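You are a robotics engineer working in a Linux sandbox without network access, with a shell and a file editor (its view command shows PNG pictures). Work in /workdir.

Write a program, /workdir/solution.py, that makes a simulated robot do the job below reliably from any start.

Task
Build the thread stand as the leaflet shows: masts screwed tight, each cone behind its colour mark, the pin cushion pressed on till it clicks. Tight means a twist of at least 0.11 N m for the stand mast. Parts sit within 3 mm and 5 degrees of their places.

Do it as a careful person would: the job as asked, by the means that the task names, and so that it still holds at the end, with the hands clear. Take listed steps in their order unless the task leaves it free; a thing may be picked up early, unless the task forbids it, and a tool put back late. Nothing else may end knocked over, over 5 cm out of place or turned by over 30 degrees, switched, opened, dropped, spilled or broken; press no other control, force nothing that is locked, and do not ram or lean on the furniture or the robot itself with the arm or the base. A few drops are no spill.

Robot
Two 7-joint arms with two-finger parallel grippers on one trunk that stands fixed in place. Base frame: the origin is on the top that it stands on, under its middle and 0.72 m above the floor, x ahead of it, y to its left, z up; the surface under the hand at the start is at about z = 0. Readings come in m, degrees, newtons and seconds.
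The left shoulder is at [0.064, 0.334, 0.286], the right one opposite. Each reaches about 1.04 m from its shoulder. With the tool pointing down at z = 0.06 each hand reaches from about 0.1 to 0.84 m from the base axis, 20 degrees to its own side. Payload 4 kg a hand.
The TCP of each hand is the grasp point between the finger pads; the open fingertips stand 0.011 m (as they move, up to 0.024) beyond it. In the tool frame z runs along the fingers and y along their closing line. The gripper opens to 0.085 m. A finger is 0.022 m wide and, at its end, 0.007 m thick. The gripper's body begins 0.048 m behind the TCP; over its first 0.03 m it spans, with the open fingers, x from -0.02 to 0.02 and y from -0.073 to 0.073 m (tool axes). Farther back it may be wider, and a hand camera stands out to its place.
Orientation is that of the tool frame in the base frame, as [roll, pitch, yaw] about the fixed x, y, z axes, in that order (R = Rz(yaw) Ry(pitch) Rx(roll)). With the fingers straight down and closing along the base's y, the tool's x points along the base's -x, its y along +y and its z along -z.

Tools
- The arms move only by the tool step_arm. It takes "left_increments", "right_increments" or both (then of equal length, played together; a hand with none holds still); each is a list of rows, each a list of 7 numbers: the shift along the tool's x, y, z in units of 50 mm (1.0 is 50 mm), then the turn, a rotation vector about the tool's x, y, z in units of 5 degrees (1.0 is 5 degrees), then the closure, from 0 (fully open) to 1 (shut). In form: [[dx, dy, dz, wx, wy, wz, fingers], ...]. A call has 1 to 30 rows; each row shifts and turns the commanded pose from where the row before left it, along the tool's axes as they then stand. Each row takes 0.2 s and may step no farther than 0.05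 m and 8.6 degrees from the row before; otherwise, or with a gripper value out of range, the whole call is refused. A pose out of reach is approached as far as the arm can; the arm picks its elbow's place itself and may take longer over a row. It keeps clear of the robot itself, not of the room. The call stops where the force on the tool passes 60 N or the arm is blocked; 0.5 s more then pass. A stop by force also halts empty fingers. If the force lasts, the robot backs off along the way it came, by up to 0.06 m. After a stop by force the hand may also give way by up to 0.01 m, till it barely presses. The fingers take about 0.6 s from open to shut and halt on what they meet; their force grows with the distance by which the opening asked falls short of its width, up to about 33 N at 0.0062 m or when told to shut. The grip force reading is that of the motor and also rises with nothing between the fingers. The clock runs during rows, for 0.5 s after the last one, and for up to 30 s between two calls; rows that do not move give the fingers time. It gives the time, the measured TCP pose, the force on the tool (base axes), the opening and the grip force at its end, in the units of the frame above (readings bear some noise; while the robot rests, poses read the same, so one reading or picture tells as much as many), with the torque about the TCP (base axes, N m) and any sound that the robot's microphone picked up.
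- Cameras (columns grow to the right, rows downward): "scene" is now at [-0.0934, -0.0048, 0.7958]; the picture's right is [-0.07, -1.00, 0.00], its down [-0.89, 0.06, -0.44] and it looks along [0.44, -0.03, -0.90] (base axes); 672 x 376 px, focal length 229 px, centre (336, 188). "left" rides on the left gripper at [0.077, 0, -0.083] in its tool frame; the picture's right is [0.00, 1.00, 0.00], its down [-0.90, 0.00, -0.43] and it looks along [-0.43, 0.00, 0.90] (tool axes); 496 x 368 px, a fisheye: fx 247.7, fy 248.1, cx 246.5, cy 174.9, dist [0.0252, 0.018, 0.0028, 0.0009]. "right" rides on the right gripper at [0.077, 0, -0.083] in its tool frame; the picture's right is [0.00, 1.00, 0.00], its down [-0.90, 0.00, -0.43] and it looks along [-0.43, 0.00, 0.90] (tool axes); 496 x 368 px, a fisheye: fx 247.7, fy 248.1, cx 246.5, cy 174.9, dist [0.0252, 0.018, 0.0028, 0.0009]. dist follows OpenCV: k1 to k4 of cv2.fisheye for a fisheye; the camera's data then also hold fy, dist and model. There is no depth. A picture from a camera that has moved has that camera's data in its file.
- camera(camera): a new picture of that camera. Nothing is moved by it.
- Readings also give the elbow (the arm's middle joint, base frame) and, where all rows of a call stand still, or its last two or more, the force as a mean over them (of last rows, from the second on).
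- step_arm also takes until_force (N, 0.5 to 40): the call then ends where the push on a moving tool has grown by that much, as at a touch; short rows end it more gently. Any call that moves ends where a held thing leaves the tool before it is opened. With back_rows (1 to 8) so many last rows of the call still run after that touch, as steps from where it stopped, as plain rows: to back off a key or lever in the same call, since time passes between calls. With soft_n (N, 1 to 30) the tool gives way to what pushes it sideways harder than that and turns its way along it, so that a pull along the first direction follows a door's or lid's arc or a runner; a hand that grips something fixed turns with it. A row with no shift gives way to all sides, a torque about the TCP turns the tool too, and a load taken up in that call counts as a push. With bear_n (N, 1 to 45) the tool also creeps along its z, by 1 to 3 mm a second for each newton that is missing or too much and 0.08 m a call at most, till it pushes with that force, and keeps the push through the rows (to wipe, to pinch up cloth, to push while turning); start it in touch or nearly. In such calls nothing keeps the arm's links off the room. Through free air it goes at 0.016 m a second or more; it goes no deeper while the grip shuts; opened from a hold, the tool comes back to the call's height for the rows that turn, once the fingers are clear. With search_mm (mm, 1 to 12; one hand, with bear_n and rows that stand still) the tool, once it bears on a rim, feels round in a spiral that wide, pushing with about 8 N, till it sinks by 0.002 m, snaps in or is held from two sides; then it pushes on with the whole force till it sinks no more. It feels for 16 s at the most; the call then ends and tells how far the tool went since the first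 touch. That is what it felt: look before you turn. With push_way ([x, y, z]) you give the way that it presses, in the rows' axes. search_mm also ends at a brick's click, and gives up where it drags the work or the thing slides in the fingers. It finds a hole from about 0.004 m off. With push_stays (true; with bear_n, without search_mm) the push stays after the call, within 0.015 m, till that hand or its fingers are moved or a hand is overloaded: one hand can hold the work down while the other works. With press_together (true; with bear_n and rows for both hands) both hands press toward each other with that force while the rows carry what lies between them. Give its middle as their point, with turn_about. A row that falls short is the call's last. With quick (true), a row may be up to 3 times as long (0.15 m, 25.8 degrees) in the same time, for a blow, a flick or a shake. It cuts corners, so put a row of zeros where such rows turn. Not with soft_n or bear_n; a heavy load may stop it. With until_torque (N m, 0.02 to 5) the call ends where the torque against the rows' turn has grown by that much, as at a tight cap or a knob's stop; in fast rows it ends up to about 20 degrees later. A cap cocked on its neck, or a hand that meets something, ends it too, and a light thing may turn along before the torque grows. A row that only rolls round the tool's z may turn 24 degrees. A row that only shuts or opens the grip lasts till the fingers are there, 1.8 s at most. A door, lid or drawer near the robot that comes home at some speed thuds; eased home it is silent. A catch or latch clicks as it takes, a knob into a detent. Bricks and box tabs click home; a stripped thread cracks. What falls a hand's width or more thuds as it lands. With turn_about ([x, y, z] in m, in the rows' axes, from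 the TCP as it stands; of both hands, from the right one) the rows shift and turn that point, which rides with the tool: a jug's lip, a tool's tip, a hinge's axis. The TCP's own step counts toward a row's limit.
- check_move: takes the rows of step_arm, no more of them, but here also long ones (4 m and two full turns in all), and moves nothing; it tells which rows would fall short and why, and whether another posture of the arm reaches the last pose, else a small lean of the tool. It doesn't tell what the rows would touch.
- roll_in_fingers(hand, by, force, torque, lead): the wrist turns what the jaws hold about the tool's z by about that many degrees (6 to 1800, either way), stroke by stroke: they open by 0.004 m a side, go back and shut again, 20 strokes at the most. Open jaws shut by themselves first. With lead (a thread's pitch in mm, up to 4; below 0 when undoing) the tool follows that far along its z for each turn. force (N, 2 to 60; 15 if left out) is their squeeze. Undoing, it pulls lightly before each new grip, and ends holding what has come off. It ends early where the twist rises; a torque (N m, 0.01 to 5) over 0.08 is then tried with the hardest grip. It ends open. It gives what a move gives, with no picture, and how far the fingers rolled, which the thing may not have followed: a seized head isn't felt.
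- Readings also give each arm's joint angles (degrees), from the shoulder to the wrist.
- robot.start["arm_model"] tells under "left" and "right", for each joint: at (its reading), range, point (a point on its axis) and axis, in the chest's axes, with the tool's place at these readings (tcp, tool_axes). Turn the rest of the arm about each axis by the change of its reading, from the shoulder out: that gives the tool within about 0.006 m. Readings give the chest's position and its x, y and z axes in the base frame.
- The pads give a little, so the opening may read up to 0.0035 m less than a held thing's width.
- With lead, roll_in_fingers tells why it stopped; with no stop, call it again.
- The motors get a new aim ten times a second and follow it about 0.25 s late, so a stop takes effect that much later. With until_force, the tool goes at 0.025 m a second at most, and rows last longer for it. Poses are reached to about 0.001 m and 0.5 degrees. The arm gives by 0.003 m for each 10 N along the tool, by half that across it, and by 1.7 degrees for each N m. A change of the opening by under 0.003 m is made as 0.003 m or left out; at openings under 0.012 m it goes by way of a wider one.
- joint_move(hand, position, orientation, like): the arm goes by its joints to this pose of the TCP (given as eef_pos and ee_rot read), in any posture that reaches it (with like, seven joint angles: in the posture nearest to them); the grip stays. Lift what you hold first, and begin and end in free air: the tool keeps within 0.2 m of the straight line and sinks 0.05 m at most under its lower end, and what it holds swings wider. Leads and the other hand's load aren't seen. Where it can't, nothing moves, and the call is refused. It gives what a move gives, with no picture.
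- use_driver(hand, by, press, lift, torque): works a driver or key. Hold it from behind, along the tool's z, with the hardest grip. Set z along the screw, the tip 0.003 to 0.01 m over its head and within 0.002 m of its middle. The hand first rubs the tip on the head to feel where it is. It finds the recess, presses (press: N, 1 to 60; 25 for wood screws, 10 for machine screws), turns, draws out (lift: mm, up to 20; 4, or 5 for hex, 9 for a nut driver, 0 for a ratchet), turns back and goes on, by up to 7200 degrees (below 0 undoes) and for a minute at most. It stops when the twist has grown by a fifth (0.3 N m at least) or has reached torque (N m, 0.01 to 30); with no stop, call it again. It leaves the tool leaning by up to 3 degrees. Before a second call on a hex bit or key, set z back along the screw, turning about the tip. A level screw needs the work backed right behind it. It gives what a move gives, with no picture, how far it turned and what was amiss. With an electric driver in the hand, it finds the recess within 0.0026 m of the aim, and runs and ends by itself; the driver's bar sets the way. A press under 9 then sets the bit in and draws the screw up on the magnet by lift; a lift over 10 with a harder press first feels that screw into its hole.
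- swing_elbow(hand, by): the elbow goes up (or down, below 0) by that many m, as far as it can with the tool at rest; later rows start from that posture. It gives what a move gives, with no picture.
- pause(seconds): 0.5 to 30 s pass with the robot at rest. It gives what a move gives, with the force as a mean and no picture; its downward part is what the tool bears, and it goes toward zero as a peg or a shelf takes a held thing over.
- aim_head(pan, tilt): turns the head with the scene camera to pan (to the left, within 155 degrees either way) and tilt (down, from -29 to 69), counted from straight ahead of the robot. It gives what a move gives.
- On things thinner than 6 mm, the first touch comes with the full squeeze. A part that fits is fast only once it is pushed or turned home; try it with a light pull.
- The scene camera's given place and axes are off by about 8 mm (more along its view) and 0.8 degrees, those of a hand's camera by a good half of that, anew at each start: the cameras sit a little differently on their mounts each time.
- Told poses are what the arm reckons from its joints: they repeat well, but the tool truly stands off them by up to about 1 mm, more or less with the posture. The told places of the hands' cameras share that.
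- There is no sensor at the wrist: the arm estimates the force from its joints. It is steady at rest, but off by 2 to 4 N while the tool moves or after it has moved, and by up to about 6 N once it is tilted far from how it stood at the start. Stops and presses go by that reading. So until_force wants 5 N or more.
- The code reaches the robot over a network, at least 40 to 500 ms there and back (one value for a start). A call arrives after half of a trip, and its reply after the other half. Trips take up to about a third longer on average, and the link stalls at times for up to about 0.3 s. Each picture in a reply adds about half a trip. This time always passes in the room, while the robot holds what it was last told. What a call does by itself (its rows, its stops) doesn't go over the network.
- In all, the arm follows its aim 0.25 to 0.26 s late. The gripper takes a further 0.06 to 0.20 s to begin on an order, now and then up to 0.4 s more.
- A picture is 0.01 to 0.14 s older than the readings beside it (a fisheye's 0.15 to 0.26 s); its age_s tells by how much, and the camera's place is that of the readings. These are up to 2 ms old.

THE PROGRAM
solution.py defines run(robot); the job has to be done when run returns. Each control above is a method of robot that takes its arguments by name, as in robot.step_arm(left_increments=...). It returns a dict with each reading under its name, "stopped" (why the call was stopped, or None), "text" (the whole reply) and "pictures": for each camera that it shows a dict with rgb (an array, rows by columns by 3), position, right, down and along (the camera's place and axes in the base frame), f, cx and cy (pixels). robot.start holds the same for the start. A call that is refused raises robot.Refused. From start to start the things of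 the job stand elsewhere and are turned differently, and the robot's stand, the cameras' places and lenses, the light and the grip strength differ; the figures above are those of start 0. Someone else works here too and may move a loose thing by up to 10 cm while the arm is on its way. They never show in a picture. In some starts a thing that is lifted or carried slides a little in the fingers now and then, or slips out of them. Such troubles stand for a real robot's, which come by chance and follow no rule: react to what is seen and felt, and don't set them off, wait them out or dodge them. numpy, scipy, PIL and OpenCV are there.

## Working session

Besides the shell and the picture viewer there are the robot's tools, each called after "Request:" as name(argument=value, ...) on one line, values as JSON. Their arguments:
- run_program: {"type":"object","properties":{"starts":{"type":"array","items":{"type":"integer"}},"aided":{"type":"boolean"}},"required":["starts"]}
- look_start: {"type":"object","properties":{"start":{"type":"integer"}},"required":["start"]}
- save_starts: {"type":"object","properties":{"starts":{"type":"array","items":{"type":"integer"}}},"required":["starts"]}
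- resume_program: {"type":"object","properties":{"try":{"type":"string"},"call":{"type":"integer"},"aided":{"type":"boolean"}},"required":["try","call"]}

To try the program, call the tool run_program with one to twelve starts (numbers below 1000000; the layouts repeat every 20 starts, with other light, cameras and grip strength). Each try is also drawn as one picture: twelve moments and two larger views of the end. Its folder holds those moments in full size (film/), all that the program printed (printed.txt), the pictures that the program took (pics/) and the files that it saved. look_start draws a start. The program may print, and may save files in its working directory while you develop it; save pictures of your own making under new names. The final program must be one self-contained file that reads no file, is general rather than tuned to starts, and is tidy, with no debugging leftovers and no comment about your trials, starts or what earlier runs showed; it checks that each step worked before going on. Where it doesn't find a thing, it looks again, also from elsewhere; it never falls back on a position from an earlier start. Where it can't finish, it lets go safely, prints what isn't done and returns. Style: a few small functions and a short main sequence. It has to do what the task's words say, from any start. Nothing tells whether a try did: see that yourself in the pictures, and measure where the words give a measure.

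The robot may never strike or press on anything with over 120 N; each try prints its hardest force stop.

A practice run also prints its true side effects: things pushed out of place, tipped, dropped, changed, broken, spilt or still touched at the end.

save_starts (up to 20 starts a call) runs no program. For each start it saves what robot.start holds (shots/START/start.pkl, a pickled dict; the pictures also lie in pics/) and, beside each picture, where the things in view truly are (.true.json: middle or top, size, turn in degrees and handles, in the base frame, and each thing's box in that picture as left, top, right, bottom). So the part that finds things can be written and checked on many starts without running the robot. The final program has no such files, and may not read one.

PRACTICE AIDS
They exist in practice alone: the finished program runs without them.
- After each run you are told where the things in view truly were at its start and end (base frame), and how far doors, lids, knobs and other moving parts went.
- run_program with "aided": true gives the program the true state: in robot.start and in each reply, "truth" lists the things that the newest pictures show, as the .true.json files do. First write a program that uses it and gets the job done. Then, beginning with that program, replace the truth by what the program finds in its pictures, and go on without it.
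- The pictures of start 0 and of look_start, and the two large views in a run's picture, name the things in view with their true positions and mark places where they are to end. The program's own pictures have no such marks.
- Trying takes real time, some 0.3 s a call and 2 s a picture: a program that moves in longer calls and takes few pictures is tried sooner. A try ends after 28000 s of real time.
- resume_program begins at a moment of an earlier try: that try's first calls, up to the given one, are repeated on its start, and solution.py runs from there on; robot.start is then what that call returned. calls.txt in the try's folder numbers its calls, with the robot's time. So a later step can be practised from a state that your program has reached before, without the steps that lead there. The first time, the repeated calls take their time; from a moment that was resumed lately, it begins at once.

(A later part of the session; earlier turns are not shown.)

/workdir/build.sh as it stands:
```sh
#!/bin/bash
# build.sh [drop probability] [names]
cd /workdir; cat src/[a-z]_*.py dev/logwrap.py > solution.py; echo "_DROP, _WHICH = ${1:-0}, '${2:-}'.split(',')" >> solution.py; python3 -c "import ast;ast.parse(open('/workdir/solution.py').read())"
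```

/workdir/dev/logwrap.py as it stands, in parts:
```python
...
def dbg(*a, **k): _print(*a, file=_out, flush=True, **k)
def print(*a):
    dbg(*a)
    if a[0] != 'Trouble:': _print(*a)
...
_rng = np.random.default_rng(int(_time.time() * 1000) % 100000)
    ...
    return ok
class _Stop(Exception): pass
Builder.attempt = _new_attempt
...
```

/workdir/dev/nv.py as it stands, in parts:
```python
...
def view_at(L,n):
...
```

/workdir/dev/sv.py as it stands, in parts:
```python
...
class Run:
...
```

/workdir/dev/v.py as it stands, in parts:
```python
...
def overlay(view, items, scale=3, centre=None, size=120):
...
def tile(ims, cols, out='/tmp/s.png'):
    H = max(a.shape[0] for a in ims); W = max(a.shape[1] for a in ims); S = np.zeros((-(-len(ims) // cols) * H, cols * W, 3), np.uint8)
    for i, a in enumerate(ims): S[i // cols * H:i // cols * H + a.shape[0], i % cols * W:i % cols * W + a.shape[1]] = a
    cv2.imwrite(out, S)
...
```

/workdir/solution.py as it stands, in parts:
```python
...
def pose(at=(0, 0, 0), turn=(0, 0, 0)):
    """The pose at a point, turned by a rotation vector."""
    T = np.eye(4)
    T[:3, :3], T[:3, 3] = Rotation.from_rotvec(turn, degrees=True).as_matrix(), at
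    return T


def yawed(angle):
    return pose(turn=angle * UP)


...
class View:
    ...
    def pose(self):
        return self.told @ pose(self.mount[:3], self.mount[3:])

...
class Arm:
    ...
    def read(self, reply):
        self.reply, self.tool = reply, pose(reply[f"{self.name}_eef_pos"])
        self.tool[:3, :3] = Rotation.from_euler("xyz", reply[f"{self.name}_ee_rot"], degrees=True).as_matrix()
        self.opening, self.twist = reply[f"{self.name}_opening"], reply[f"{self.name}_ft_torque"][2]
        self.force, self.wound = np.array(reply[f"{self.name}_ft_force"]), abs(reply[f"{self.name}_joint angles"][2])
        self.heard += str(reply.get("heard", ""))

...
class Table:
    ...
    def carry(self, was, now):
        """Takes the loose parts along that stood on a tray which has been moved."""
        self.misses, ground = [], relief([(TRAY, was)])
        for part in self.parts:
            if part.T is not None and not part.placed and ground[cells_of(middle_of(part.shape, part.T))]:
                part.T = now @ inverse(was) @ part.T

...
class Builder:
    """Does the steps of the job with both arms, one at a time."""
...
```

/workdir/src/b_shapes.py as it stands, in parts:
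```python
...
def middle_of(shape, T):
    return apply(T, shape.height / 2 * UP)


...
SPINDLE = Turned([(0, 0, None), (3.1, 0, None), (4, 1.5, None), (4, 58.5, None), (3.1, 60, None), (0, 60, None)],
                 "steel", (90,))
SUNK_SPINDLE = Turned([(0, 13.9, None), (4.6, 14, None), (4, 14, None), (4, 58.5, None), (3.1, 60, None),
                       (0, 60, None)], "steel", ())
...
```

```bash
cd /workdir; python3 - <<'E'
s=open('dev/logwrap.py').read()
s=s.replace("class _Stop(Exception): pass","""_install, _shifted = Builder.install, set()
def _jolt(T):
    a = _rng.uniform(0, 2 * np.pi); d = _rng.uniform(0.03, 0.1); yaw = _rng.uniform(-12, 12)
    dbg('Trouble: JOLT', round(d * np.cos(a), 3), round(d * np.sin(a), 3), round(yaw))
    return pose((d * np.cos(a), d * np.sin(a), 0)) @ T @ yawed(yaw)
def _new_install(self, part):
    t = self.table; k = t.parts.index(part)
    if 'shift' in _WHICH and k in (0, 1, 6, 12) and (k not in _shifted or k == 0 and -1 not in _shifted):
        k = -1 if k in _shifted else k
        _shifted.add(k)
        if k == -1: t.base = _jolt(t.base)
        elif k != 1:
            side = 0 if k == 6 else 1
            now = _jolt(t.trays[side]); t.carry(t.trays[side], now); t.trays[side] = now
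    _install(self, part)
Builder.install = _new_install
class _Stop(Exception): pass""")
open('dev/logwrap.py','w').write(s)
E
./build.sh 0; tail -3 solution.py
```

```text
        _pickle.dump(_surveys, open('surveys.pkl', 'wb'))
        _pickle.dump(_notes, open('notes.pkl', 'wb'))
_DROP, _WHICH = 0, ''.split(',')
```

Request:
run_program(starts=[65], aided=true)

```text
start 65: the program ran to its end; ended at 2714 s after 1104 calls; force stops 0; side effects: none; picture: runs/025_start65/film.png
truly, at the start (base frame, m): thread stand base middle [0.354, -0.061, 0.018], turned -173.0 degrees; spindle middle [0.27, 0.295, 0.038], turned 90.0 degrees; cone holder middle [0.213, 0.297, 0.021], turned -56.0 degrees; twist cone middle [0.405, -0.44, 0.041], turned 90.0 degrees; spindle middle [0.34, 0.295, 0.038], turned 90.0 degrees; cone holder middle [0.273, 0.216, 0.024], turned -2.0 degrees; twist cone middle [0.485, -0.365, 0.041], turned 90.0 degrees; spindle middle [0.41, 0.295, 0.038], turned 90.0 degrees; cone holder middle [0.413, 0.222, 0.024], turned 90.0 degrees; twist cone middle [0.485, -0.44, 0.041], turned 90.0 degrees; spindle middle [0.48, 0.295, 0.038], turned 90.0 degrees; cone holder middle [0.532, 0.326, 0.022], turned 54.0 degrees; twist cone middle [0.42, -0.371, 0.041], turned 140.0 degrees; thread guide bar middle [0.375, 0.137, 0.019], turned 0.0 degrees; thimble middle [0.334, -0.261, 0.02], turned 155.0 degrees; stand mast middle [0.485, -0.295, 0.077], turned 90.0 degrees
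truly, at the end (base frame, m): thread stand base middle [0.354, -0.062, 0.018], turned -172.0 degrees; spindle middle [0.301, 0.295, 0.038], turned 40.0 degrees; cone holder middle [0.217, 0.299, 0.016], turned -50.0 degrees; twist cone middle [0.405, -0.44, 0.041], turned 90.0 degrees; spindle middle [0.373, 0.292, 0.038], turned 86.0 degrees; cone holder middle [0.299, 0.219, 0.024], turned -6.0 degrees; twist cone middle [0.485, -0.365, 0.041], turned 90.0 degrees; spindle middle [0.443, 0.287, 0.038], turned 85.0 degrees; cone holder middle [0.439, 0.214, 0.024], turned 86.0 degrees; twist cone middle [0.485, -0.44, 0.041], turned 90.0 degrees; spindle middle [0.512, 0.281, 0.038], turned 86.0 degrees; cone holder middle [0.573, 0.319, 0.02], turned 71.0 degrees; twist cone middle [0.42, -0.371, 0.041], turned 140.0 degrees; thread guide bar middle [0.247, 0.072, 0.003], turned 0.0 degrees; thimble middle [0.334, -0.261, 0.02], turned 155.0 degrees; stand mast middle [0.243, -0.137, 0.089], turned 108.0 degrees
In place: mast
In place: mast
Not done: spindle, spindle, spindle, spindle, cone holder, cone holder, cone holder, cone holder, thimble, pin cushion, blue cone, red cone, cream cone, green cone, guide bar
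```

```bash
cd /workdir; grep -v '^   #' runs/025_start65/dev.txt | grep -v stroke | cut -c1-200 | head -230
```

```text
calibrated arm 0.73 [ 0.0016  0.0015 -0.0055 -0.5465 -0.1816 -0.278 ] [ 0.35397104 -0.05995524]
calibrated arm 0.71 [ 0.0026 -0.0008  0.0028  0.0927 -0.0229  0.4391] [ 0.35491104 -0.06173115]
   slot 0.44 [0.269 0.295]
   slot 0.41 [0.339 0.295]
   slot 0.43 [0.409 0.295]
   slot 0.38 [0.479 0.295]
found guide bar 0.52 [0.3749 0.1375 0.0188] [0. 0. 0.]
found cone holder 0.44 [0.4123 0.2229 0.0239] [ 0. -0.  0.]
found cone holder 0.43 [0.2724 0.2166 0.0241] [ 0. -0.  0.]
found cone holder 0.4 [0.2123 0.2976 0.0216] [  0. -16.   0.]
found cone holder 0.3 [0.5312 0.3265 0.0223] [-9. 16.  0.]
found blue cone 0.51 [ 0.4056 -0.4412  0.0414] [0. 0. 0.]
found red cone 0.45 [ 0.4873 -0.3658  0.0414] [0. 0. 0.]
found cream cone 0.45 [ 0.4864 -0.4406  0.0415] [0. 0. 0.]
found green cone 0.45 [ 0.4214 -0.3718  0.0417] [ 0. -0.  0.]
found pin cushion 0.56 [ 0.3011 -0.3253  0.0229] [0. 0. 0.]
found mast 0.45 [ 0.4061 -0.2955  0.0769] [0. 0. 0.]
found mast 0.43 [ 0.4859 -0.2954  0.0768] [0. 0. 0.]
found thimble 0.35 [ 0.3347 -0.2614  0.0196] [ 0. -0.  0.]
==  mast
   plan right 0 stop 0 0.2 0.2 0.0 [ 0.482 -0.106  0.024] [ 0. -0.  0.] w 0.022 0.04
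   sharpen mast 0.6 [-0.6 -0.4 -0.1] [0. 0. 0.]
   base 0.75 [ 0.1 -0.1 -0.2]
   align mast score 0.54 hold change [-0.5  0.8 -4. ] [-0.3 -0.1 -0. ] off [ 0.5 -0.7 34.3] base z -0.2
   base 0.74 [-0.2  0.4 -0.3]
   align mast score 0.55 hold change [-0.8  0.4 -4.2] [-0.4  0.2 -0. ] off [ 0.1  0.2 12.6] base z -0.3
   insert mast short -0.0 [-0.5 -0.8] [ 0.3 -0.3  0. ]
   base 0.75 [ 0.3 -0.2 -0.3]
   check mast 0.59 [-0.6 -0.8 -0.8] [ 0.  -0.2  0. ]
   screw right 120 1.5639056678796415
   base 0.82 [-0.1 -0.  -0.3]
   check mast 0.45 [ 0.  -0.8 -0.8] [ 0.2 -0.1  0. ]
   base 0.74 [ 0.2 -0.1  0.2]
   check mast 0.6 [-0.6  0.3 -1.7] [ 0.1 -0.3 -0. ]
In place: mast
==  mast
   plan right 0 stop 0 0.4 0.1 0.0 [ 0.244 -0.137  0.024] [0. 0. 0.] w 0.022 0.04
   sharpen mast 0.58 [-0.2 -0.4 -0.2] [ 0. -0.  0.]
   base 0.73 [-0.2 -0.2 -0.2]
   align mast score 0.49 hold change [ 0.8  1.2 -0. ] [-0.1 -0.2 -0. ] off [-0.  -2.5 37.5] base z -0.2
   base 0.73 [-0.   0.  -0.5]
   align mast score 0.47 hold change [ 0.5  1.2 -0. ] [-0.  -0.2  0. ] off [ 0.4 -1.1 13. ] base z -0.5
   insert mast short 1.0 [ 0.1 -0.1] [ 0.1 -1.4 -0.3]
   base 0.73 [-0.1  0.1 -0.4]
   check mast 0.58 [-0.3 -0.6 -0.4] [ 0.1 -0.2  0. ]
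   screw right 120 1.763662998543995
   base 0.81 [ 0.4  0.2 -0.1]
   check mast 0.59 [-0.1 -0.8 -0.5] [ 0.1  0.3 -0. ]
   base 0.77 [-0.3 -0.6  0.1]
   check mast 0.54 [-0.7 -0.3 -1.1] [-0.1  0.   0. ]
In place: mast
==  spindle
   plan left -20 stop 0 6.2 1.4 0.0 [ 0.462 -0.048  0.006] [0. 0. 0.] w 0.008 0.026000000000000002
   sharpen spindle 0.18 [0.9 6.  0. ] [0. 0. 0.]
Trouble: the spindle is not where it was seen
base [ 0.3548094  -0.06129658] [0.67]
base tray 0 [-0.3  0.2] 0.2 [0.44]
base tray 1 [ 0.1 -0.3] -0.0 [0.54]
   still spindle False False 0.44 [-1.5  0.   0. ]
   still spindle False False 0.46 [0. 0. 0.]
   still spindle False False 0.39 [0. 0. 0.]
   still cone holder False False 0.66 [0.  1.5 0. ]
   still cone holder False False 0.65 [0. 0. 0.]
   still cone holder False False 0.66 [-1.5  0.   0. ]
   still cone holder False False 0.55 [0. 0. 0.]
   still thimble False False 0.65 [0. 0. 0.]
   still pin cushion False False 0.71 [0. 0. 0.]
   still blue cone False False 0.72 [0. 0. 0.]
   still red cone False False 0.68 [-1.5  0.   0. ]
   still cream cone False False 0.63 [0. 0. 0.]
   still green cone False False 0.67 [0. 0. 0.]
   still guide bar False False 0.77 [0.  1.5 0. ]
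   slot 0.4 [0.269 0.295]
==  spindle
   plan left -20 stop 0 7.2 1.4 0.0 [ 0.462 -0.047  0.006] [0. 0. 0.] w 0.008 0.026000000000000002
   sharpen spindle 0.19 [ 4.1  6.3 -0. ] [0. 0. 0.]
Trouble: the spindle is not where it was seen
base [ 0.35477717 -0.06099322] [0.66]
base tray 0 [-0.1  0.2] 0.2 [0.44]
base tray 1 [-0.1 -0.2] -0.0 [0.54]
   still spindle False False 0.44 [0. 0. 0.]
   still spindle False False 0.47 [0. 0. 0.]
   still spindle False False 0.38 [0. 0. 0.]
   still cone holder False False 0.66 [0.  1.5 0. ]
   still cone holder False False 0.65 [0. 0. 0.]
   still cone holder False False 0.65 [0. 0. 0.]
   still cone holder False False 0.54 [0. 0. 0.]
   still thimble False False 0.64 [0. 0. 0.]
   still pin cushion False False 0.72 [0. 0. 0.]
   still blue cone False False 0.73 [0. 0. 0.]
   still red cone False False 0.68 [-1.5  0.   0. ]
   still cream cone False False 0.61 [0. 0. 0.]
   still green cone False False 0.68 [0. 0. 0.]
   still guide bar False False 0.78 [0.  1.5 0. ]
   slot 0.4 [0.269 0.295]
found spindle 0.42 [0.2657 0.3455 0.004 ] [-90.  -2.   0.]
==  spindle
   inspect spindle 0.2 [282.7 326.2   4. ] [ 17.1 -19.4   0. ] [ 0.2 90.   0. ]
Trouble: the spindle is not where it was seen
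base [ 0.35493307 -0.06117807] [0.66]
base tray 0 [19.4  6. ] -4.6 [0.45]
base tray 1 [-0.1 -0.2] -0.0 [0.55]
   still spindle False False 0.48 [0. 0. 0.]
   still spindle False False 0.4 [ 0.  -1.5  0. ]
   still spindle False False 0.37 [1.5 1.5 0. ]
   still cone holder False False 0.62 [0. 0. 0.]
   still cone holder False False 0.6 [ 0.  -1.5  0. ]
   still cone holder False False 0.37 [1.5 1.5 0. ]
   still cone holder False False 0.02 [-1.5  0.   0. ]
   still thimble False False 0.65 [0. 0. 0.]
   still pin cushion False False 0.73 [0. 0. 0.]
   still blue cone False False 0.72 [0. 0. 0.]
   still red cone False False 0.69 [-1.5  0.   0. ]
   still cream cone False False 0.64 [0. 0. 0.]
   still green cone False False 0.68 [-1.5  0.   0. ]
   still guide bar False False 0.72 [ 1.5 -1.5  0. ]
found cone holder 0.3 [0.5589 0.3209 0.0212] [-10.  15.   0.]
found spindle 0.38 [0.3033 0.3693 0.004 ] [-89.  10.   0.]
==  spindle
   inspect spindle 0.24 [299.4 363.7   6.7] [-4.  -5.7  2.7] [-91.7  10.8   0. ]
   plan right -60 stop 11 50.8 19.9 0.0 [ 0.168 -0.085  0.   ] [0. 0. 0.] w 0.008 0.026000000000000002
Trouble: the fingers met something at the spindle
base [ 0.35470895 -0.061128  ] [0.67]
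base tray 0 [10.6  1.1] -7.6 [0.45]
base tray 1 [-0.2 -0.3] -0.0 [0.55]
   still spindle False False 0.08 [0.  1.5 0. ]
   still spindle False False 0.3 [1.5 0.  0. ]
   still spindle False False 0.21 [1.5 1.5 0. ]
   still spindle False False 0.15 [1.5 0.  0. ]
   still cone holder False False 0.64 [0. 0. 0.]
   still cone holder False False 0.59 [-1.5 -1.5  0. ]
   still cone holder False False 0.37 [1.5 1.5 0. ]
   still cone holder False False 0.07 [ 1.5 -1.5  0. ]
   still thimble False False 0.65 [0. 0. 0.]
   still pin cushion False False 0.72 [0. 0. 0.]
   still blue cone False False 0.72 [0. 0. 0.]
   still red cone False False 0.68 [-1.5  0.   0. ]
   still cream cone False False 0.64 [0. 0. 0.]
   still green cone False False 0.7 [-1.5  0.   0. ]
   still guide bar False False 0.69 [-1.5  1.5  0. ]
   slot 0.15 [0.52  0.288]
found cone holder 0.28 [0.5729 0.32   0.0212] [-11.  10.   0.]
found spindle 0.35 [0.2941 0.1773 0.012 ] [  7. -90.   0.]
found spindle 0.33 [0.5408 0.3466 0.004 ] [ 85. -28.   0.]
==  spindle
   inspect spindle 0.25 [292.8 179.   12.1] [-1.3  1.7  0.1] [-12.7 -88.9   0. ]
Trouble: moving guide bar
   plan right 0 stop 5 17.7 0.2 0.0 [0.248 0.072 0.   ] [0. 0. 0.] w 0.022 0.04
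   sharpen guide bar 0.71 [-0.2 -1.8  0.2] [0. 0. 0.]
   put guide bar short 3.4 [ 1.5 -1.7 -0.7]
   inspect spindle 0.16 [300.4 207.3  13.2] [ 7.6 28.3  1.1] [76.8 51.3  0. ]
Trouble: the spindle is not where it was seen
base [ 0.35472214 -0.06132824] [0.67]
base tray 0 [-0.4 -0.1] -7.6 [0.49]
base tray 1 [-0.1 -0.2] 0.0 [0.53]
   still spindle False False 0.32 [1.5 0.  0. ]
   still spindle False False 0.26 [0. 0. 0.]
   still spindle False False 0.33 [ 0.  -1.5  0. ]
   still cone holder False False 0.61 [0. 0. 0.]
   still cone holder False False 0.6 [-1.5 -1.5  0. ]
   still cone holder False False 0.37 [1.5 1.5 0. ]
   still cone holder False False 0.5 [0. 0. 0.]
   still thimble False False 0.65 [0. 0. 0.]
   still pin cushion False False 0.72 [0. 0. 0.]
   still blue cone False False 0.72 [0. 0. 0.]
   still red cone False False 0.69 [-1.5  0.   0. ]
   still cream cone False False 0.64 [0. 0. 0.]
   still green cone False False 0.68 [0. 0. 0.]
   still guide bar False False 0.76 [0. 0. 0.]
found spindle 0.38 [0.3204 0.3763 0.004 ] [ 89. -15.   0.]
==  spindle
   inspect spindle 0.2 [315.8 361.5   8.3] [ -4.6 -14.8   4.3] [92.6  2.9  0. ]
Trouble: the spindle is not where it was seen
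base [ 0.35481551 -0.06110941] [0.66]
base tray 0 [-0.5 -0. ] -7.6 [0.49]
base tray 1 [-0.1 -0.2] 0.0 [0.55]
   still spindle False False 0.26 [1.5 0.  0. ]
   still spindle False False 0.24 [1.5 0.  0. ]
   still spindle False False 0.41 [1.5 1.5 0. ]
   still cone holder False False 0.62 [0. 0. 0.]
   still cone holder False False 0.59 [-1.5 -1.5  0. ]
   still cone holder False False 0.37 [1.5 1.5 0. ]
   still cone holder False False 0.52 [0. 0. 0.]
   still thimble False False 0.63 [ 0.  -1.5  0. ]
   still pin cushion False False 0.72 [0. 0. 0.]
   still blue cone False False 0.72 [0. 0. 0.]
   still red cone False False 0.69 [-1.5  0.   0. ]
   still cream cone False False 0.65 [0. 0. 0.]
   still green cone False False 0.68 [-1.5  0.   0. ]
   still guide bar False False 0.75 [0. 0. 0.]
found spindle 0.37 [0.2984 0.3431 0.004 ] [ 0. 90.  0.]
==  spindle
   inspect spindle 0.32 [298.5 337.7  10.7] [ 0.1 -5.4  6.7] [-10.9 -88.5   0. ]
   plan left -110 stop 72 53.6 16.3 0.0 [0.424 0.144 0.012] [-17. -88.   0.] w 0.008 0.026000000000000002
Trouble: the fingers met something at the spindle
base [ 0.35477469 -0.06110001] [0.66]
base tray 0 [-3.1 -7.1] -5.3 [0.5]
base tray 1 [-0.2 -0.3] -0.0 [0.55]
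   still spindle False False 0.27 [ 1.5 -1.5  0. ]
   still spindle False False 0.46 [ 0.  -1.5  0. ]
   still spindle False False 0.41 [ 0.  -1.5  0. ]
   still spindle False False 0.18 [-1.5  1.5  0. ]
   still cone holder False False 0.62 [0. 0. 0.]
   still cone holder False False 0.59 [-1.5  0.   0. ]
   still cone holder False False 0.37 [1.5 1.5 0. ]
   still cone holder False False 0.52 [-1.5  0.   0. ]
   still thimble False False 0.64 [ 0.  -1.5  0. ]
   still pin cushion False False 0.72 [0. 0. 0.]
   still blue cone False False 0.72 [0. 0. 0.]
   still red cone False False 0.67 [-1.5  0.   0. ]
   still cream cone False False 0.64 [0. 0. 0.]
   still green cone False False 0.68 [-1.5  0.   0. ]
   still guide bar False False 0.77 [0. 0. 0.]
==  spindle
   inspect spindle 0.29 [307.5 318.5  16.1] [16.8 -7.9  5.4] [ -7.1 -88.2   0. ]
   plan right -90 stop 72 60.2 19.8 0.0 [0.424 0.139 0.012] [-17. -88.   0.] w 0.008 0.026000000000000002
Trouble: the fingers missed the spindle
base [ 0.35479627 -0.06096702] [0.66]
base tray 0 [ 0.  -0.2] -5.4 [0.5]
base tray 1 [-0.1 -0.2] -0.0 [0.53]
   still spindle False False 0.45 [0. 0. 0.]
   still spindle False False 0.42 [-1.5 -1.5  0. ]
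   still spindle False False 0.14 [-1.5  1.5  0. ]
   still cone holder False False 0.62 [0. 0. 0.]
   still cone holder False False 0.58 [-1.5  0.   0. ]
   still cone holder False False 0.36 [1.5 1.5 0. ]
   still cone holder False False 0.54 [-1.5  0.   0. ]
   still thimble False False 0.62 [0. 0. 0.]
   still pin cushion False False 0.71 [0. 0. 0.]
   still blue cone False False 0.71 [0. 0. 0.]
```

View /workdir/runs/025_start65/film.png

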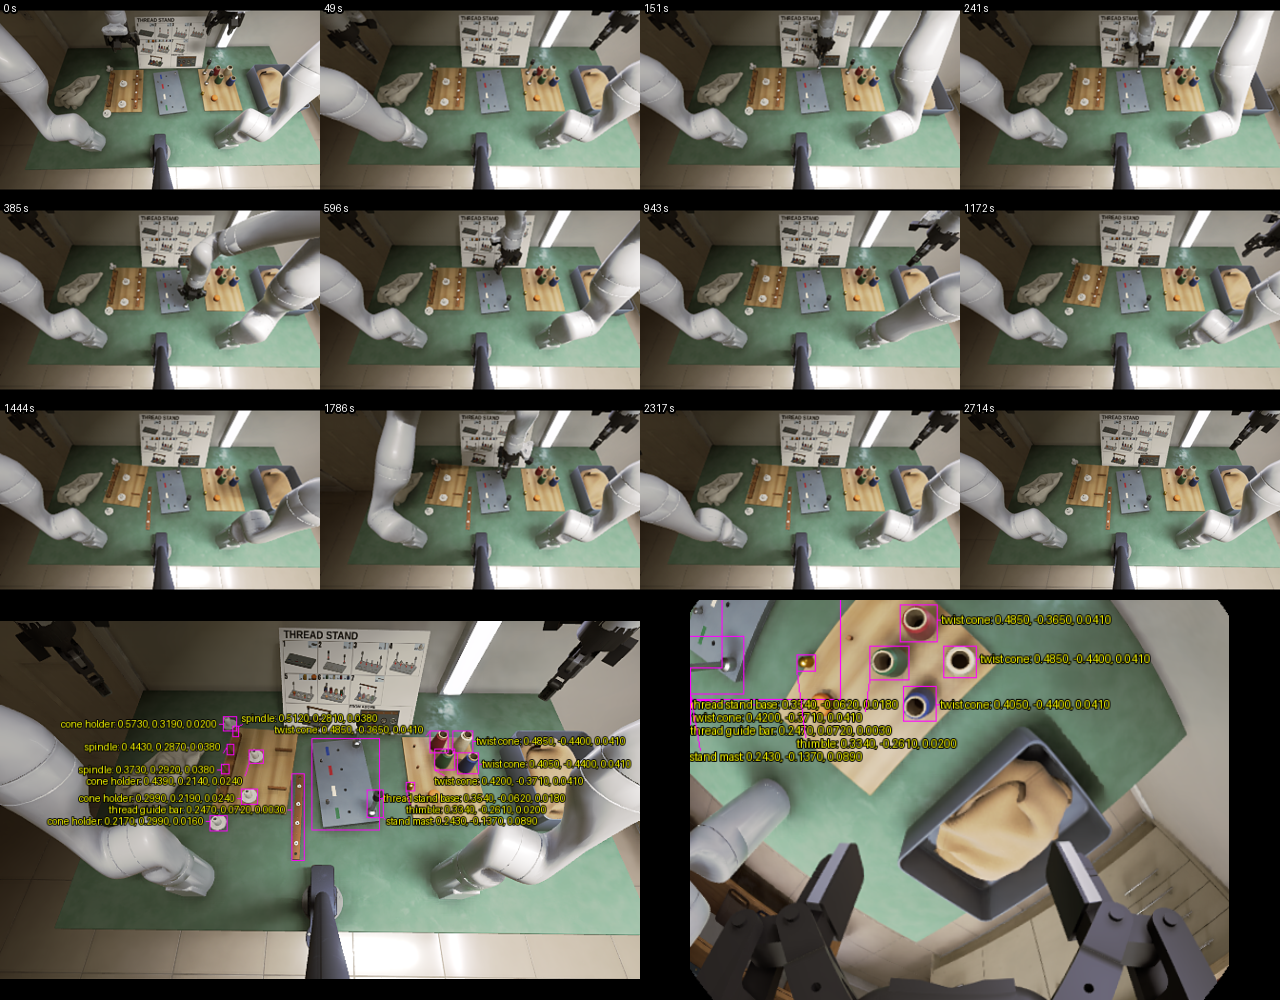

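```bash
cd /workdir; grep -n 'sharpen spindle\|inspect spindle\|^Trouble' runs/025_start65/dev.txt | head; awk '/==  spindle/{c++} c==1' runs/025_start65/dev.txt | head -14 | cut -c1-260; echo ......; awk '/==  spindle/{c++} c==3' runs/025_start65/dev.txt | head -40 | cut -c1-260; cat dev/t23.py | head -50; ls runs/025_start65 runs/025_start65/pics | head -30
```

```text
280:   sharpen spindle 0.18 [0.9 6.  0. ] [0. 0. 0.]
281:Trouble: the spindle is not where it was seen
361:   sharpen spindle 0.19 [ 4.1  6.3 -0. ] [0. 0. 0.]
362:Trouble: the spindle is not where it was seen
448:   inspect spindle 0.2 [282.7 326.2   4. ] [ 17.1 -19.4   0. ] [ 0.2 90.   0. ]
449:Trouble: the spindle is not where it was seen
559:   inspect spindle 0.24 [299.4 363.7   6.7] [-4.  -5.7  2.7] [-91.7  10.8   0. ]
567:Trouble: the fingers met something at the spindle
680:   inspect spindle 0.25 [292.8 179.   12.1] [-1.3  1.7  0.1] [-12.7 -88.9   0. ]
681:Trouble: moving guide bar
==  spindle
   plan left -20 stop 0 6.2 1.4 0.0 [ 0.462 -0.048  0.006] [0. 0. 0.] w 0.008 0.026000000000000002
   #191 step_arm left t=519.6 [0.417, 0.4991, 0.3304] [179.9, 0.1, -44.8] F[-0.3, 1.8, -1.3] T[-0.32, -0.03, 0.07] o=0.0259 g=0.0 j=[-25, 12, 0, 89, 0, 80, 70] {'left_increments': 1}   (2.0s)
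   #192 step_arm right t=523.5 [0.4169, -0.499, 0.3303] [-179.7, 0.1, 44.9] F[0.4, -0.1, 0.4] T[0.08, 0.07, -0.08] o=0.0403 g=0.0 j=[2, 13, 35, 90, -7, 80, 79] {'right_increments': 16}   (2.9s)
   #193 joint_move right t=525.8 [0.4176, -0.4994, 0.3301] [179.9, -0.2, 44.9] F[-0.5, -0.6, 0.3] T[0.12, -0.05, -0.05] o=0.0403 g=0.1 j=[-24, 12, 2, 89, -1, 79, 71] {'position': [0.4173600369442935, -0.4987211220788728, 0.33], 'orientation': [180.0, 0.0, 45.0
   #194 step_arm left t=529.6 [0.2736, 0.2945, 0.1556] [-180.0, 20.3, -10.1] F[1.1, 0.9, 0.5] T[-0.11, 0.19, 0.13] o=0.0259 g=0.2 j=[3, 17, -8, 123, 2, 60, -2] {'left_increments': 16}   (2.6s)
   #195 step_arm left t=532.2 [0.2745, 0.2949, 0.1157] [-180.0, 20.3, -10.1] F[-0.9, 1.1, -0.1] T[-0.09, -0.05, 0.11] o=0.0259 g=0.0 j=[4, 23, -7, 126, 3, 52, -3] {'left_increments': 7, 'until_force': 15}   (1.8s)
   #196 camera left  (0.7s)
   sharpen spindle 0.18 [0.9 6.  0. ] [0. 0. 0.]
Trouble: the spindle is not where it was seen
   #197 step_arm left t=533.5 [0.2745, 0.2949, 0.1158] [-180.0, 20.2, -10.1] F[-0.8, 1.0, -0.3] T[-0.07, -0.02, 0.12] o=0.0406 g=0.1 j=[4, 23, -7, 126, 3, 52, -3] {'left_increments': 1}   (0.7s)
   #198 step_arm left t=536.1 [0.2744, 0.2944, 0.2] [-180.0, 20.2, -10.1] F[1.1, -0.2, -2.1] T[0.05, 0.27, -0.09] o=0.0406 g=0.0 j=[3, 12, -8, 119, 2, 69, -1] {'left_increments': 10}   (1.6s)
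   #199 step_arm left t=538.9 [0.4167, 0.4995, 0.3296] [180.0, -0.1, -45.0] F[0.0, 0.9, -0.4] T[-0.16, -0.04, 0.0] o=0.0406 g=0.1 j=[-23, 12, 3, 89, -1, 79, 71] {'left_increments': 11}   (1.9s)
   #200 step_arm left t=540.1 [0.4166, 0.4993, 0.3296] [180.0, -0.1, -45.0] F[-0.1, 0.9, -0.5] T[-0.16, -0.06, -0.01] o=0.0851 g=0.0 j=[-23, 12, 3, 89, -1, 79, 71] {'left_increments': 1}   (0.8s)
......
==  spindle
   #309 step_arm left t=763.1 [0.4176, 0.4992, 0.3302] [-179.8, -0.1, -44.7] F[-0.3, 1.9, -0.4] T[-0.35, -0.02, 0.1] o=0.0851 g=0.1 j=[-27, 12, -1, 89, 0, 79, 70] {'left_increments': 1}   (10.8s)
   #310 step_arm right t=765.0 [0.4173, -0.499, 0.3289] [-180.0, 0.0, 44.9] F[-0.4, -0.3, -0.8] T[-0.03, 0.04, -0.02] o=0.0851 g=0.0 j=[-160, -23, -110, 88, -22, 85, 96] {'right_increments': 6}   (1.3s)
   #311 joint_move right t=771.8 [0.4174, -0.4989, 0.3305] [179.9, -0.1, 45.1] F[0.4, -0.6, -0.7] T[0.01, -0.11, -0.04] o=0.0851 g=0.1 j=[-26, 12, -1, 89, 0, 79, 70] {'position': [0.4173600369442935, -0.4987211220788728, 0.33], 'orientation': [180.0, 0.0, 45.0
   #312 step_arm left t=776.4 [0.2636, 0.3131, 0.1408] [179.7, 24.9, -90.3] F[0.9, 2.7, 1.3] T[-0.43, 0.07, 0.12] o=0.0851 g=0.2 j=[13, 16, -27, 136, 33, 52, 24] {'left_increments': 20}   (2.8s)
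   #313 step_arm left t=778.6 [0.2641, 0.3131, 0.1103] [179.6, 24.9, -90.3] F[0.1, 1.8, -1.4] T[-0.22, -0.02, 0.14] o=0.0851 g=0.1 j=[16, 21, -25, 139, 39, 47, 17] {'left_increments': 6, 'until_force': 15}   (1.4s)
   #314 camera left  (0.6s)
   #315 step_arm left t=782.0 [0.279, 0.3372, 0.0762] [180.0, 25.2, -30.1] F[-0.5, 2.9, -0.3] T[-0.39, -0.02, 0.21] o=0.0851 g=0.1 j=[1, 32, -12, 126, 18, 49, 2] {'left_increments': 13}   (2.0s)
   #316 step_arm left t=783.2 [0.2789, 0.3383, 0.0744] [180.0, 25.2, -30.1] F[-0.3, 1.5, -0.6] T[-0.27, -0.07, 0.19] o=0.0851 g=0.1 j=[1, 32, -12, 126, 18, 48, 2] {'left_increments': 3, 'until_force': 15}   (0.7s)
   #317 camera left  (0.7s)
   #318 step_arm left t=788.5 [0.2652, 0.3787, 0.1244] [180.0, 25.2, 90.0] F[0.2, -0.9, 0.5] T[0.26, -0.01, -0.1] o=0.0851 g=0.0 j=[-36, 18, 8, 135, -28, 48, -24] {'left_increments': 22}   (7.4s)
   #319 step_arm left t=790.0 [0.2655, 0.3787, 0.11] [180.0, 25.2, 90.0] F[-1.3, -0.3, 1.2] T[0.36, -0.18, 0.16] o=0.0851 g=0.1 j=[-36, 21, 7, 136, -30, 45, -22] {'left_increments': 4, 'until_force': 15}   (1.0s)
   #320 camera left  (0.6s)
   inspect spindle 0.2 [282.7 326.2   4. ] [ 17.1 -19.4   0. ] [ 0.2 90.   0. ]
Trouble: the spindle is not where it was seen
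   #321 step_arm left t=797.8 [0.2656, 0.3787, 0.11] [180.0, 25.2, 90.0] F[-1.1, -0.2, 1.2] T[0.33, -0.14, 0.16] o=0.0851 g=0.1 j=[-36, 21, 7, 136, -30, 45, -22] {'left_increments': 1}   (4.1s)
   #322 step_arm left t=800.4 [0.2648, 0.3782, 0.2003] [180.0, 25.2, 90.0] F[-1.5, 0.6, -1.1] T[-0.13, -0.24, 0.05] o=0.0851 g=0.1 j=[-33, 7, 9, 128, -22, 64, -35] {'left_increments': 10}   (1.5s)
   #323 step_arm left t=805.6 [0.4175, 0.4988, 0.3312] [-179.9, -0.1, -45.0] F[-1.7, 1.1, -1.2] T[-0.25, -0.37, -0.01] o=0.0851 g=0.0 j=[-29, 12, -4, 89, 1, 79, 70] {'left_increments': 23}   (3.1s)
   #324 step_arm left t=806.4 [0.4174, 0.4988, 0.3313] [-179.9, -0.1, -45.0] F[-1.7, 1.1, -1.3] T[-0.26, -0.36, -0.02] o=0.0851 g=0.0 j=[-29, 12, -4, 89, 1, 79, 70] {'left_increments': 1}   (0.6s)
   #325 step_arm right t=807.2 [0.4172, -0.4988, 0.3301] [179.9, -0.1, 45.0] F[0.1, -0.4, -1.1] T[-0.06, -0.15, -0.04] o=0.0851 g=0.0 j=[-26, 12, -1, 89, 0, 79, 70] {'right_increments': 1}   (0.5s)
   #326 step_arm left t=812.3 [0.356, -0.1203, 0.2214] [-179.7, -0.1, 19.8] F[-1.2, 1.0, -0.8] T[-0.13, -0.08, -0.07] o=0.0851 g=0.1 j=[47, 37, -18, 73, 11, 73, -85] {'left_increments': 22}   (3.1s)
   #327 step_arm left t=813.8 [0.3566, -0.1201, 0.2094] [-179.7, -0.1, 19.8] F[-1.2, 1.0, -0.4] T[-0.27, -0.14, 0.01] o=0.0851 g=0.1 j=[47, 37, -18, 74, 12, 71, -85] {'left_increments': 4, 'until_force': 15}   (1.0s)
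   #328 camera left  (0.7s)
   #329 step_arm left t=817.2 [0.3566, -0.0301, 0.2293] [-179.9, 0.0, -44.9] F[0.0, 0.3, -1.4] T[-0.09, -0.11, -0.02] o=0.0851 g=0.0 j=[27, 30, -36, 88, 18, 68, -22] {'left_increments': 13}   (2.0s)
   #330 camera left  (0.8s)
   #331 step_arm left t=820.6 [0.3571, -0.1196, 0.2135] [179.9, 0.0, -109.8] F[-1.0, 0.5, 0.0] T[0.1, -0.12, 0.0] o=0.0851 g=0.0 j=[32, 44, -49, 73, 33, 77, 30] {'left_increments': 13}   (2.2s)
   #332 step_arm left t=821.8 [0.3571, -0.1205, 0.21] [179.9, 0.0, -109.8] F[-0.9, 1.4, 0.0] T[-0.08, -0.11, 0.0] o=0.0851 g=0.0 j=[32, 44, -49, 73, 33, 76, 30] {'left_increments': 3, 'until_force': 15}   (0.8s)
   #333 camera left  (0.8s)
   #334 step_arm left t=825.3 [0.3571, -0.0295, 0.2301] [-179.9, 0.3, -175.3] F[-0.9, -0.5, -1.6] T[0.06, -0.2, -0.1] o=0.0851 g=0.0 j=[12, 43, -70, 87, 41, 78, 90] {'left_increments': 13}   (2.0s)
   #335 camera left  (0.7s)
   #336 step_arm left t=827.9 [0.2204, 0.1006, 0.2997] [179.9, 0.0, -150.2] F[0.0, -0.4, -0.9] T[0.01, -0.08, -0.02] o=0.0851 g=0.0 j=[-29, 16, -100, 109, 16, 74, 75] {'left_increments': 9}   (1.7s)
   #337 camera left  (0.6s)
   #338 step_arm left t=833.1 [0.2998, 0.1499, 0.3301] [179.8, 0.0, -19.9] F[-1.7, 2.1, 0.0] T[-0.3, -0.32, -0.1] o=0.0851 g=0.0 j=[-66, -3, -96, 102, -3, 78, -10] {'left_increments': 22}   (3.2s)
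   #339 camera left  (0.7s)
   #340 step_arm left t=836.4 [0.4497, 0.3506, 0.3299] [179.9, -0.1, -60.1] F[-0.9, 0.6, 0.4] T[-0.09, -0.22, 0.1] o=0.0851 g=0.1 j=[-140, -20, -114, 88, -19, 83, 86] {'left_increments': 11}   (2.0s)
   #341 camera left  (0.7s)
   #342 step_arm left t=840.0 [0.2999, 0.32, 0.3298] [-179.9, 0.1, -134.8] F[-0.3, 1.7, -0.3] T[0.0, 0.08, -0.05] o=0.0851 g=0.1 j=[-117, 14, -130, 110, 11, 79, 120] {'left_increments': 14}   (2.1s)
   #343 camera left  (0.6s)
   #344 step_arm left t=845.4 [0.3501, 0.5499, 0.3298] [179.9, -0.1, 0.1] F[-1.7, 0.6, -2.1] T[0.02, -0.32, 0.03] o=0.0851 g=0.1 j=[-164, -20, -103, 92, -20, 83, 63] {'left_increments': 23}   (3.2s)
   #345 camera left  (0.6s)
from ins import *
ims=[]; want=sys.argv[2].split(',')
for d,n,t,p,views,tr in cases(sys.argv[1].split(',')):
    if str(n['i']) in want or (want==['list'] and print(d,n['i'],p.name,(middle_of(p.shape,n['T'])*1000).round())):
        for v in views:
            im=overlay(v,[(p.shape,n['T'])],2,middle_of(p.shape,n['T']),int(sys.argv[3])); cv2.putText(im,'%d'%n['i'],(3,12),0,0.4,(0,255,255)); ims.append(im)
if ims: tile(ims,6)
runs/025_start65:
calls.txt
dev.txt
film
film.png
log.pkl
notes.pkl
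pics
printed.txt
solution.py
surveys.pkl

runs/025_start65/pics:
000_left.json
000_left.png
000_right.json
000_right.png
000_scene.json
000_scene.png
005_scene.json
005_scene.png
009_left.json
009_left.png
011_left.json
011_left.png
015_left.json
015_left.png
018_left.json
018_left.png
020_left.json
```

```bash
cd /workdir; cat dev/ins.py; python3 - <<'E'
import cv2,glob
a=[cv2.resize(cv2.imread(f'runs/025_start65/pics/{n}_left.png'),None,fx=1.5,fy=1.5,interpolation=cv2.INTER_CUBIC) for n in ('196','314','317','320')]
import numpy as np
cv2.imwrite('/tmp/s.png',np.vstack([np.hstack(a[:2]),np.hstack(a[2:])]))
E
```

```text
"""inspection cases"""
from sv import *
def table_of(R,S):
    t=Table(R.arms); t.base=S['base']; t.trays=list(S['trays']); t.racks=list(zip((RACK,BLOCK,BLOCK),S['racks'])); t.clutter=np.float32(S['clutter'])
    t.parts=parts_list([p[0].split()[0] for p in S['parts'][12:16]])
    for p,q in zip(t.parts,S['parts']): p.T,p.racked,p.placed,p.done,p.seat=q[1:6]
    return t
def cases(runs):
    for d in runs:
        R=Run(d)
        for n in R.N:
            if n['what']=='inspect':
                cams=[i for i in R.cams if i<=n['i']][-3:]
                views=[view_at(R.L,dict(i=i,mount=n['mount'])) for i in cams]
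                t=table_of(R,n['table']); p=t.parts[n['index']]; c=middle_of(p.shape,n['T'])
                tr=sorted(true_of([views],p.name),key=lambda x:norm(np.array(x['centre'])-c))
                tr=tr[0] if tr and norm(np.array(tr[0]['centre'])-c)<0.05 else None
                yield d,n,t,p,views,tr
if __name__=='__main__':
    k=0
    for d,n,t,p,views,tr in cases(sys.argv[1:]):
        if k==0: print(tr)
        k+=1
        if tr is None: continue
        e=(middle_of(p.shape,n['T'])-tr['centre'])*1000; vs=t.facing(views,p,n['T'])
        print(d[-2:],n['i'],p.name[-6:],'err',e.round(),'tilt',round(norm(tilt_of(n['T'][:3,2]))),'ztrue',np.int32(np.array(tr['foot_top_z'])*1000),'zfit',np.int32(np.percentile(apply(n['T'],p.shape.points)[:,2],(0,100))*1000+.5),'%.2f %.2f'%(agreement(p.shape,n['T'],vs)[0],agreement(p.shape,n['T'],vs,by_paint=False)[0]))[ WARN:0@0.022] global loadsave.cpp:275 findDecoder imread_('runs/025_start65/pics/196_left.png'): can't open/read file: check file path/integrity
Traceback (most recent call last):
  File "<stdin>", line 2, in <module>
cv2.error: OpenCV(4.12.0) /io/opencv/modules/imgproc/src/resize.cpp:4208: error: (-215:Assertion failed) !ssize.empty() in function 'resize'
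```

View /tmp/s.png

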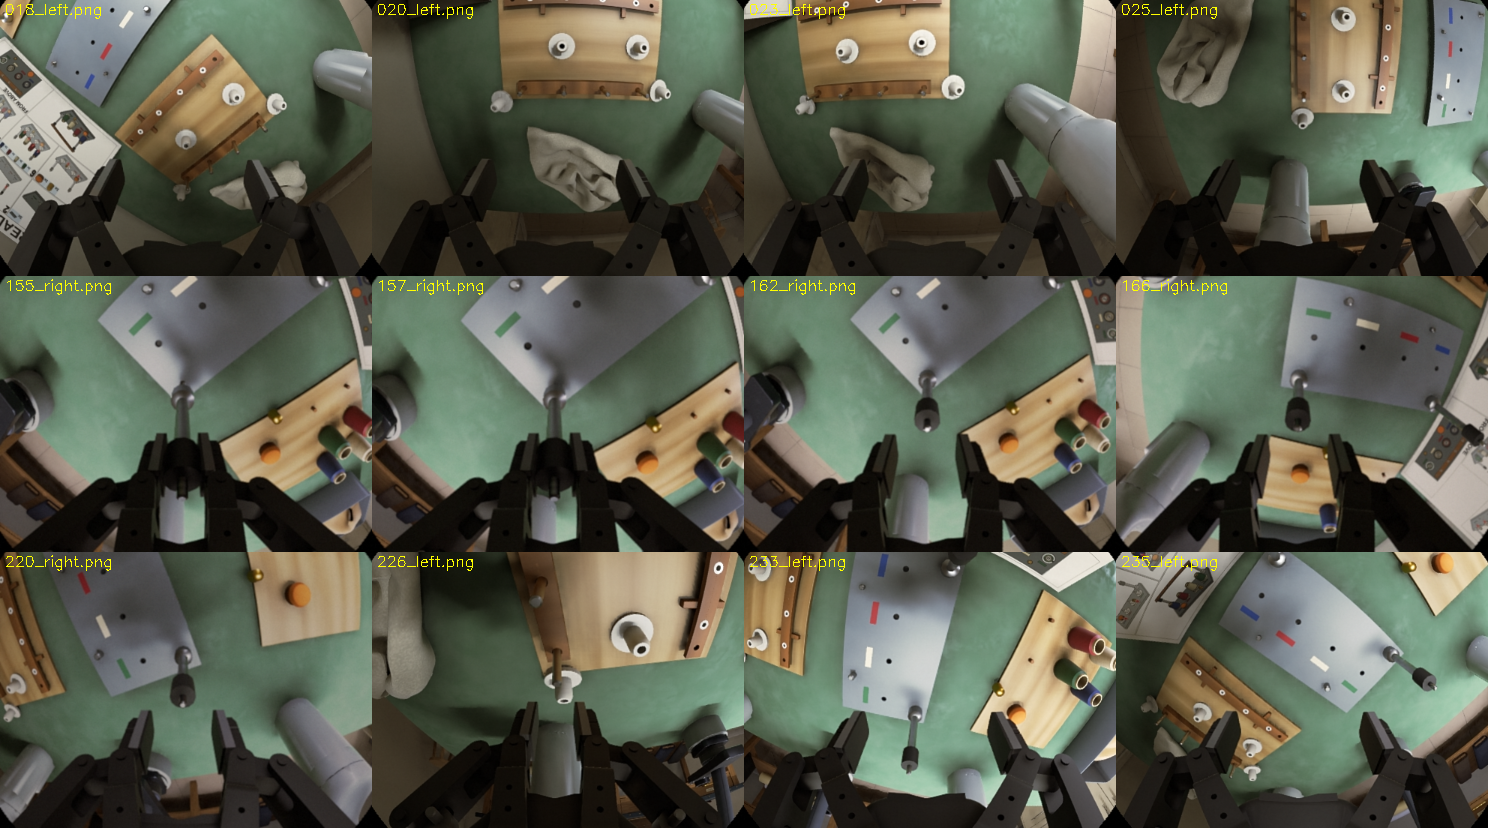

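```bash
cd /workdir/dev; cat sv.py; cat > t30.py <<'E'
from ins import *
R=Run('025_start65'); ims=[]
for n in R.N:
    if n['what']=='sharpen' and n['name']=='spindle':
        v=view_at(R.L,dict(i=n['i'],mount=n['mount']))
        print(n['i'],n['T'][:3,3])
        ims.append(overlay(v,[],3,middle_of(SPINDLE,n['T']),160)); ims.append(overlay(v,[(SUNK_SPINDLE,n['T'])],3,middle_of(SPINDLE,n['T']),160))
tile(ims[:4],2)
E
python3 t30.py
```

```text
"""rebuild surveys from a log"""
from nv import *
class Rb:
    def __init__(s,L): s.start=L[0][2]
class Run:
    def __init__(s,d):
        s.L,s.N=load('/workdir/runs/'+d); s.S=pickle.load(open('/workdir/runs/'+d+'/surveys.pkl','rb')); s.arms=[Arm(Rb(s.L),h) for h in('left','right')]
        s.cams=[i for i,(n,k,r) in enumerate(s.L) if n=='camera' and k['camera']!='scene']
    def sights(s,k): return [[view_at(s.L,dict(i=i,mount=m)) for i,m in vs] for vs in s.S[k]['sights']]
    def first(s):
        M={s.L[vs[0][0]][1]['camera']:vs[0][1] for vs in s.S[0]['sights']}
        return [view_at(s.L,dict(i=i,mount=M[s.L[i][1]['camera']])) for i in s.cams[:20]]
    def table(s,k):
        S=s.S[k]; t=Table(s.arms); t.base=S['base']; t.trays=list(S['trays']); t.racks=list(zip((RACK,BLOCK,BLOCK),S['racks'])); t.clutter=np.float32(S['clutter'])
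        t.parts=parts_list([p[0].split()[0] for p in S['parts'][12:16]])
        for p,q in zip(t.parts,S['parts']): p.T,p.racked,p.placed,p.done,p.seat=q[1:6]
        return t
def true_of(sights,name):
    out={}
    for vs in sights:
        for v in vs:
            for t in v.truth:
                if name.split()[-1] in t['name'] and ('holder' in name)==('holder' in t['name']) and 'board' not in t['name']: out[tuple(t['centre'])]=t
    return list(out.values())
def slips(L): return [i for i,(n,k,r) in enumerate(L) if isinstance(r,dict) and 'left the tool' in r.get('text','')]
196 [0.27 0.3  0.01]
255 [0.27 0.3  0.01]
1095 [0.29 0.31 0.02]
```

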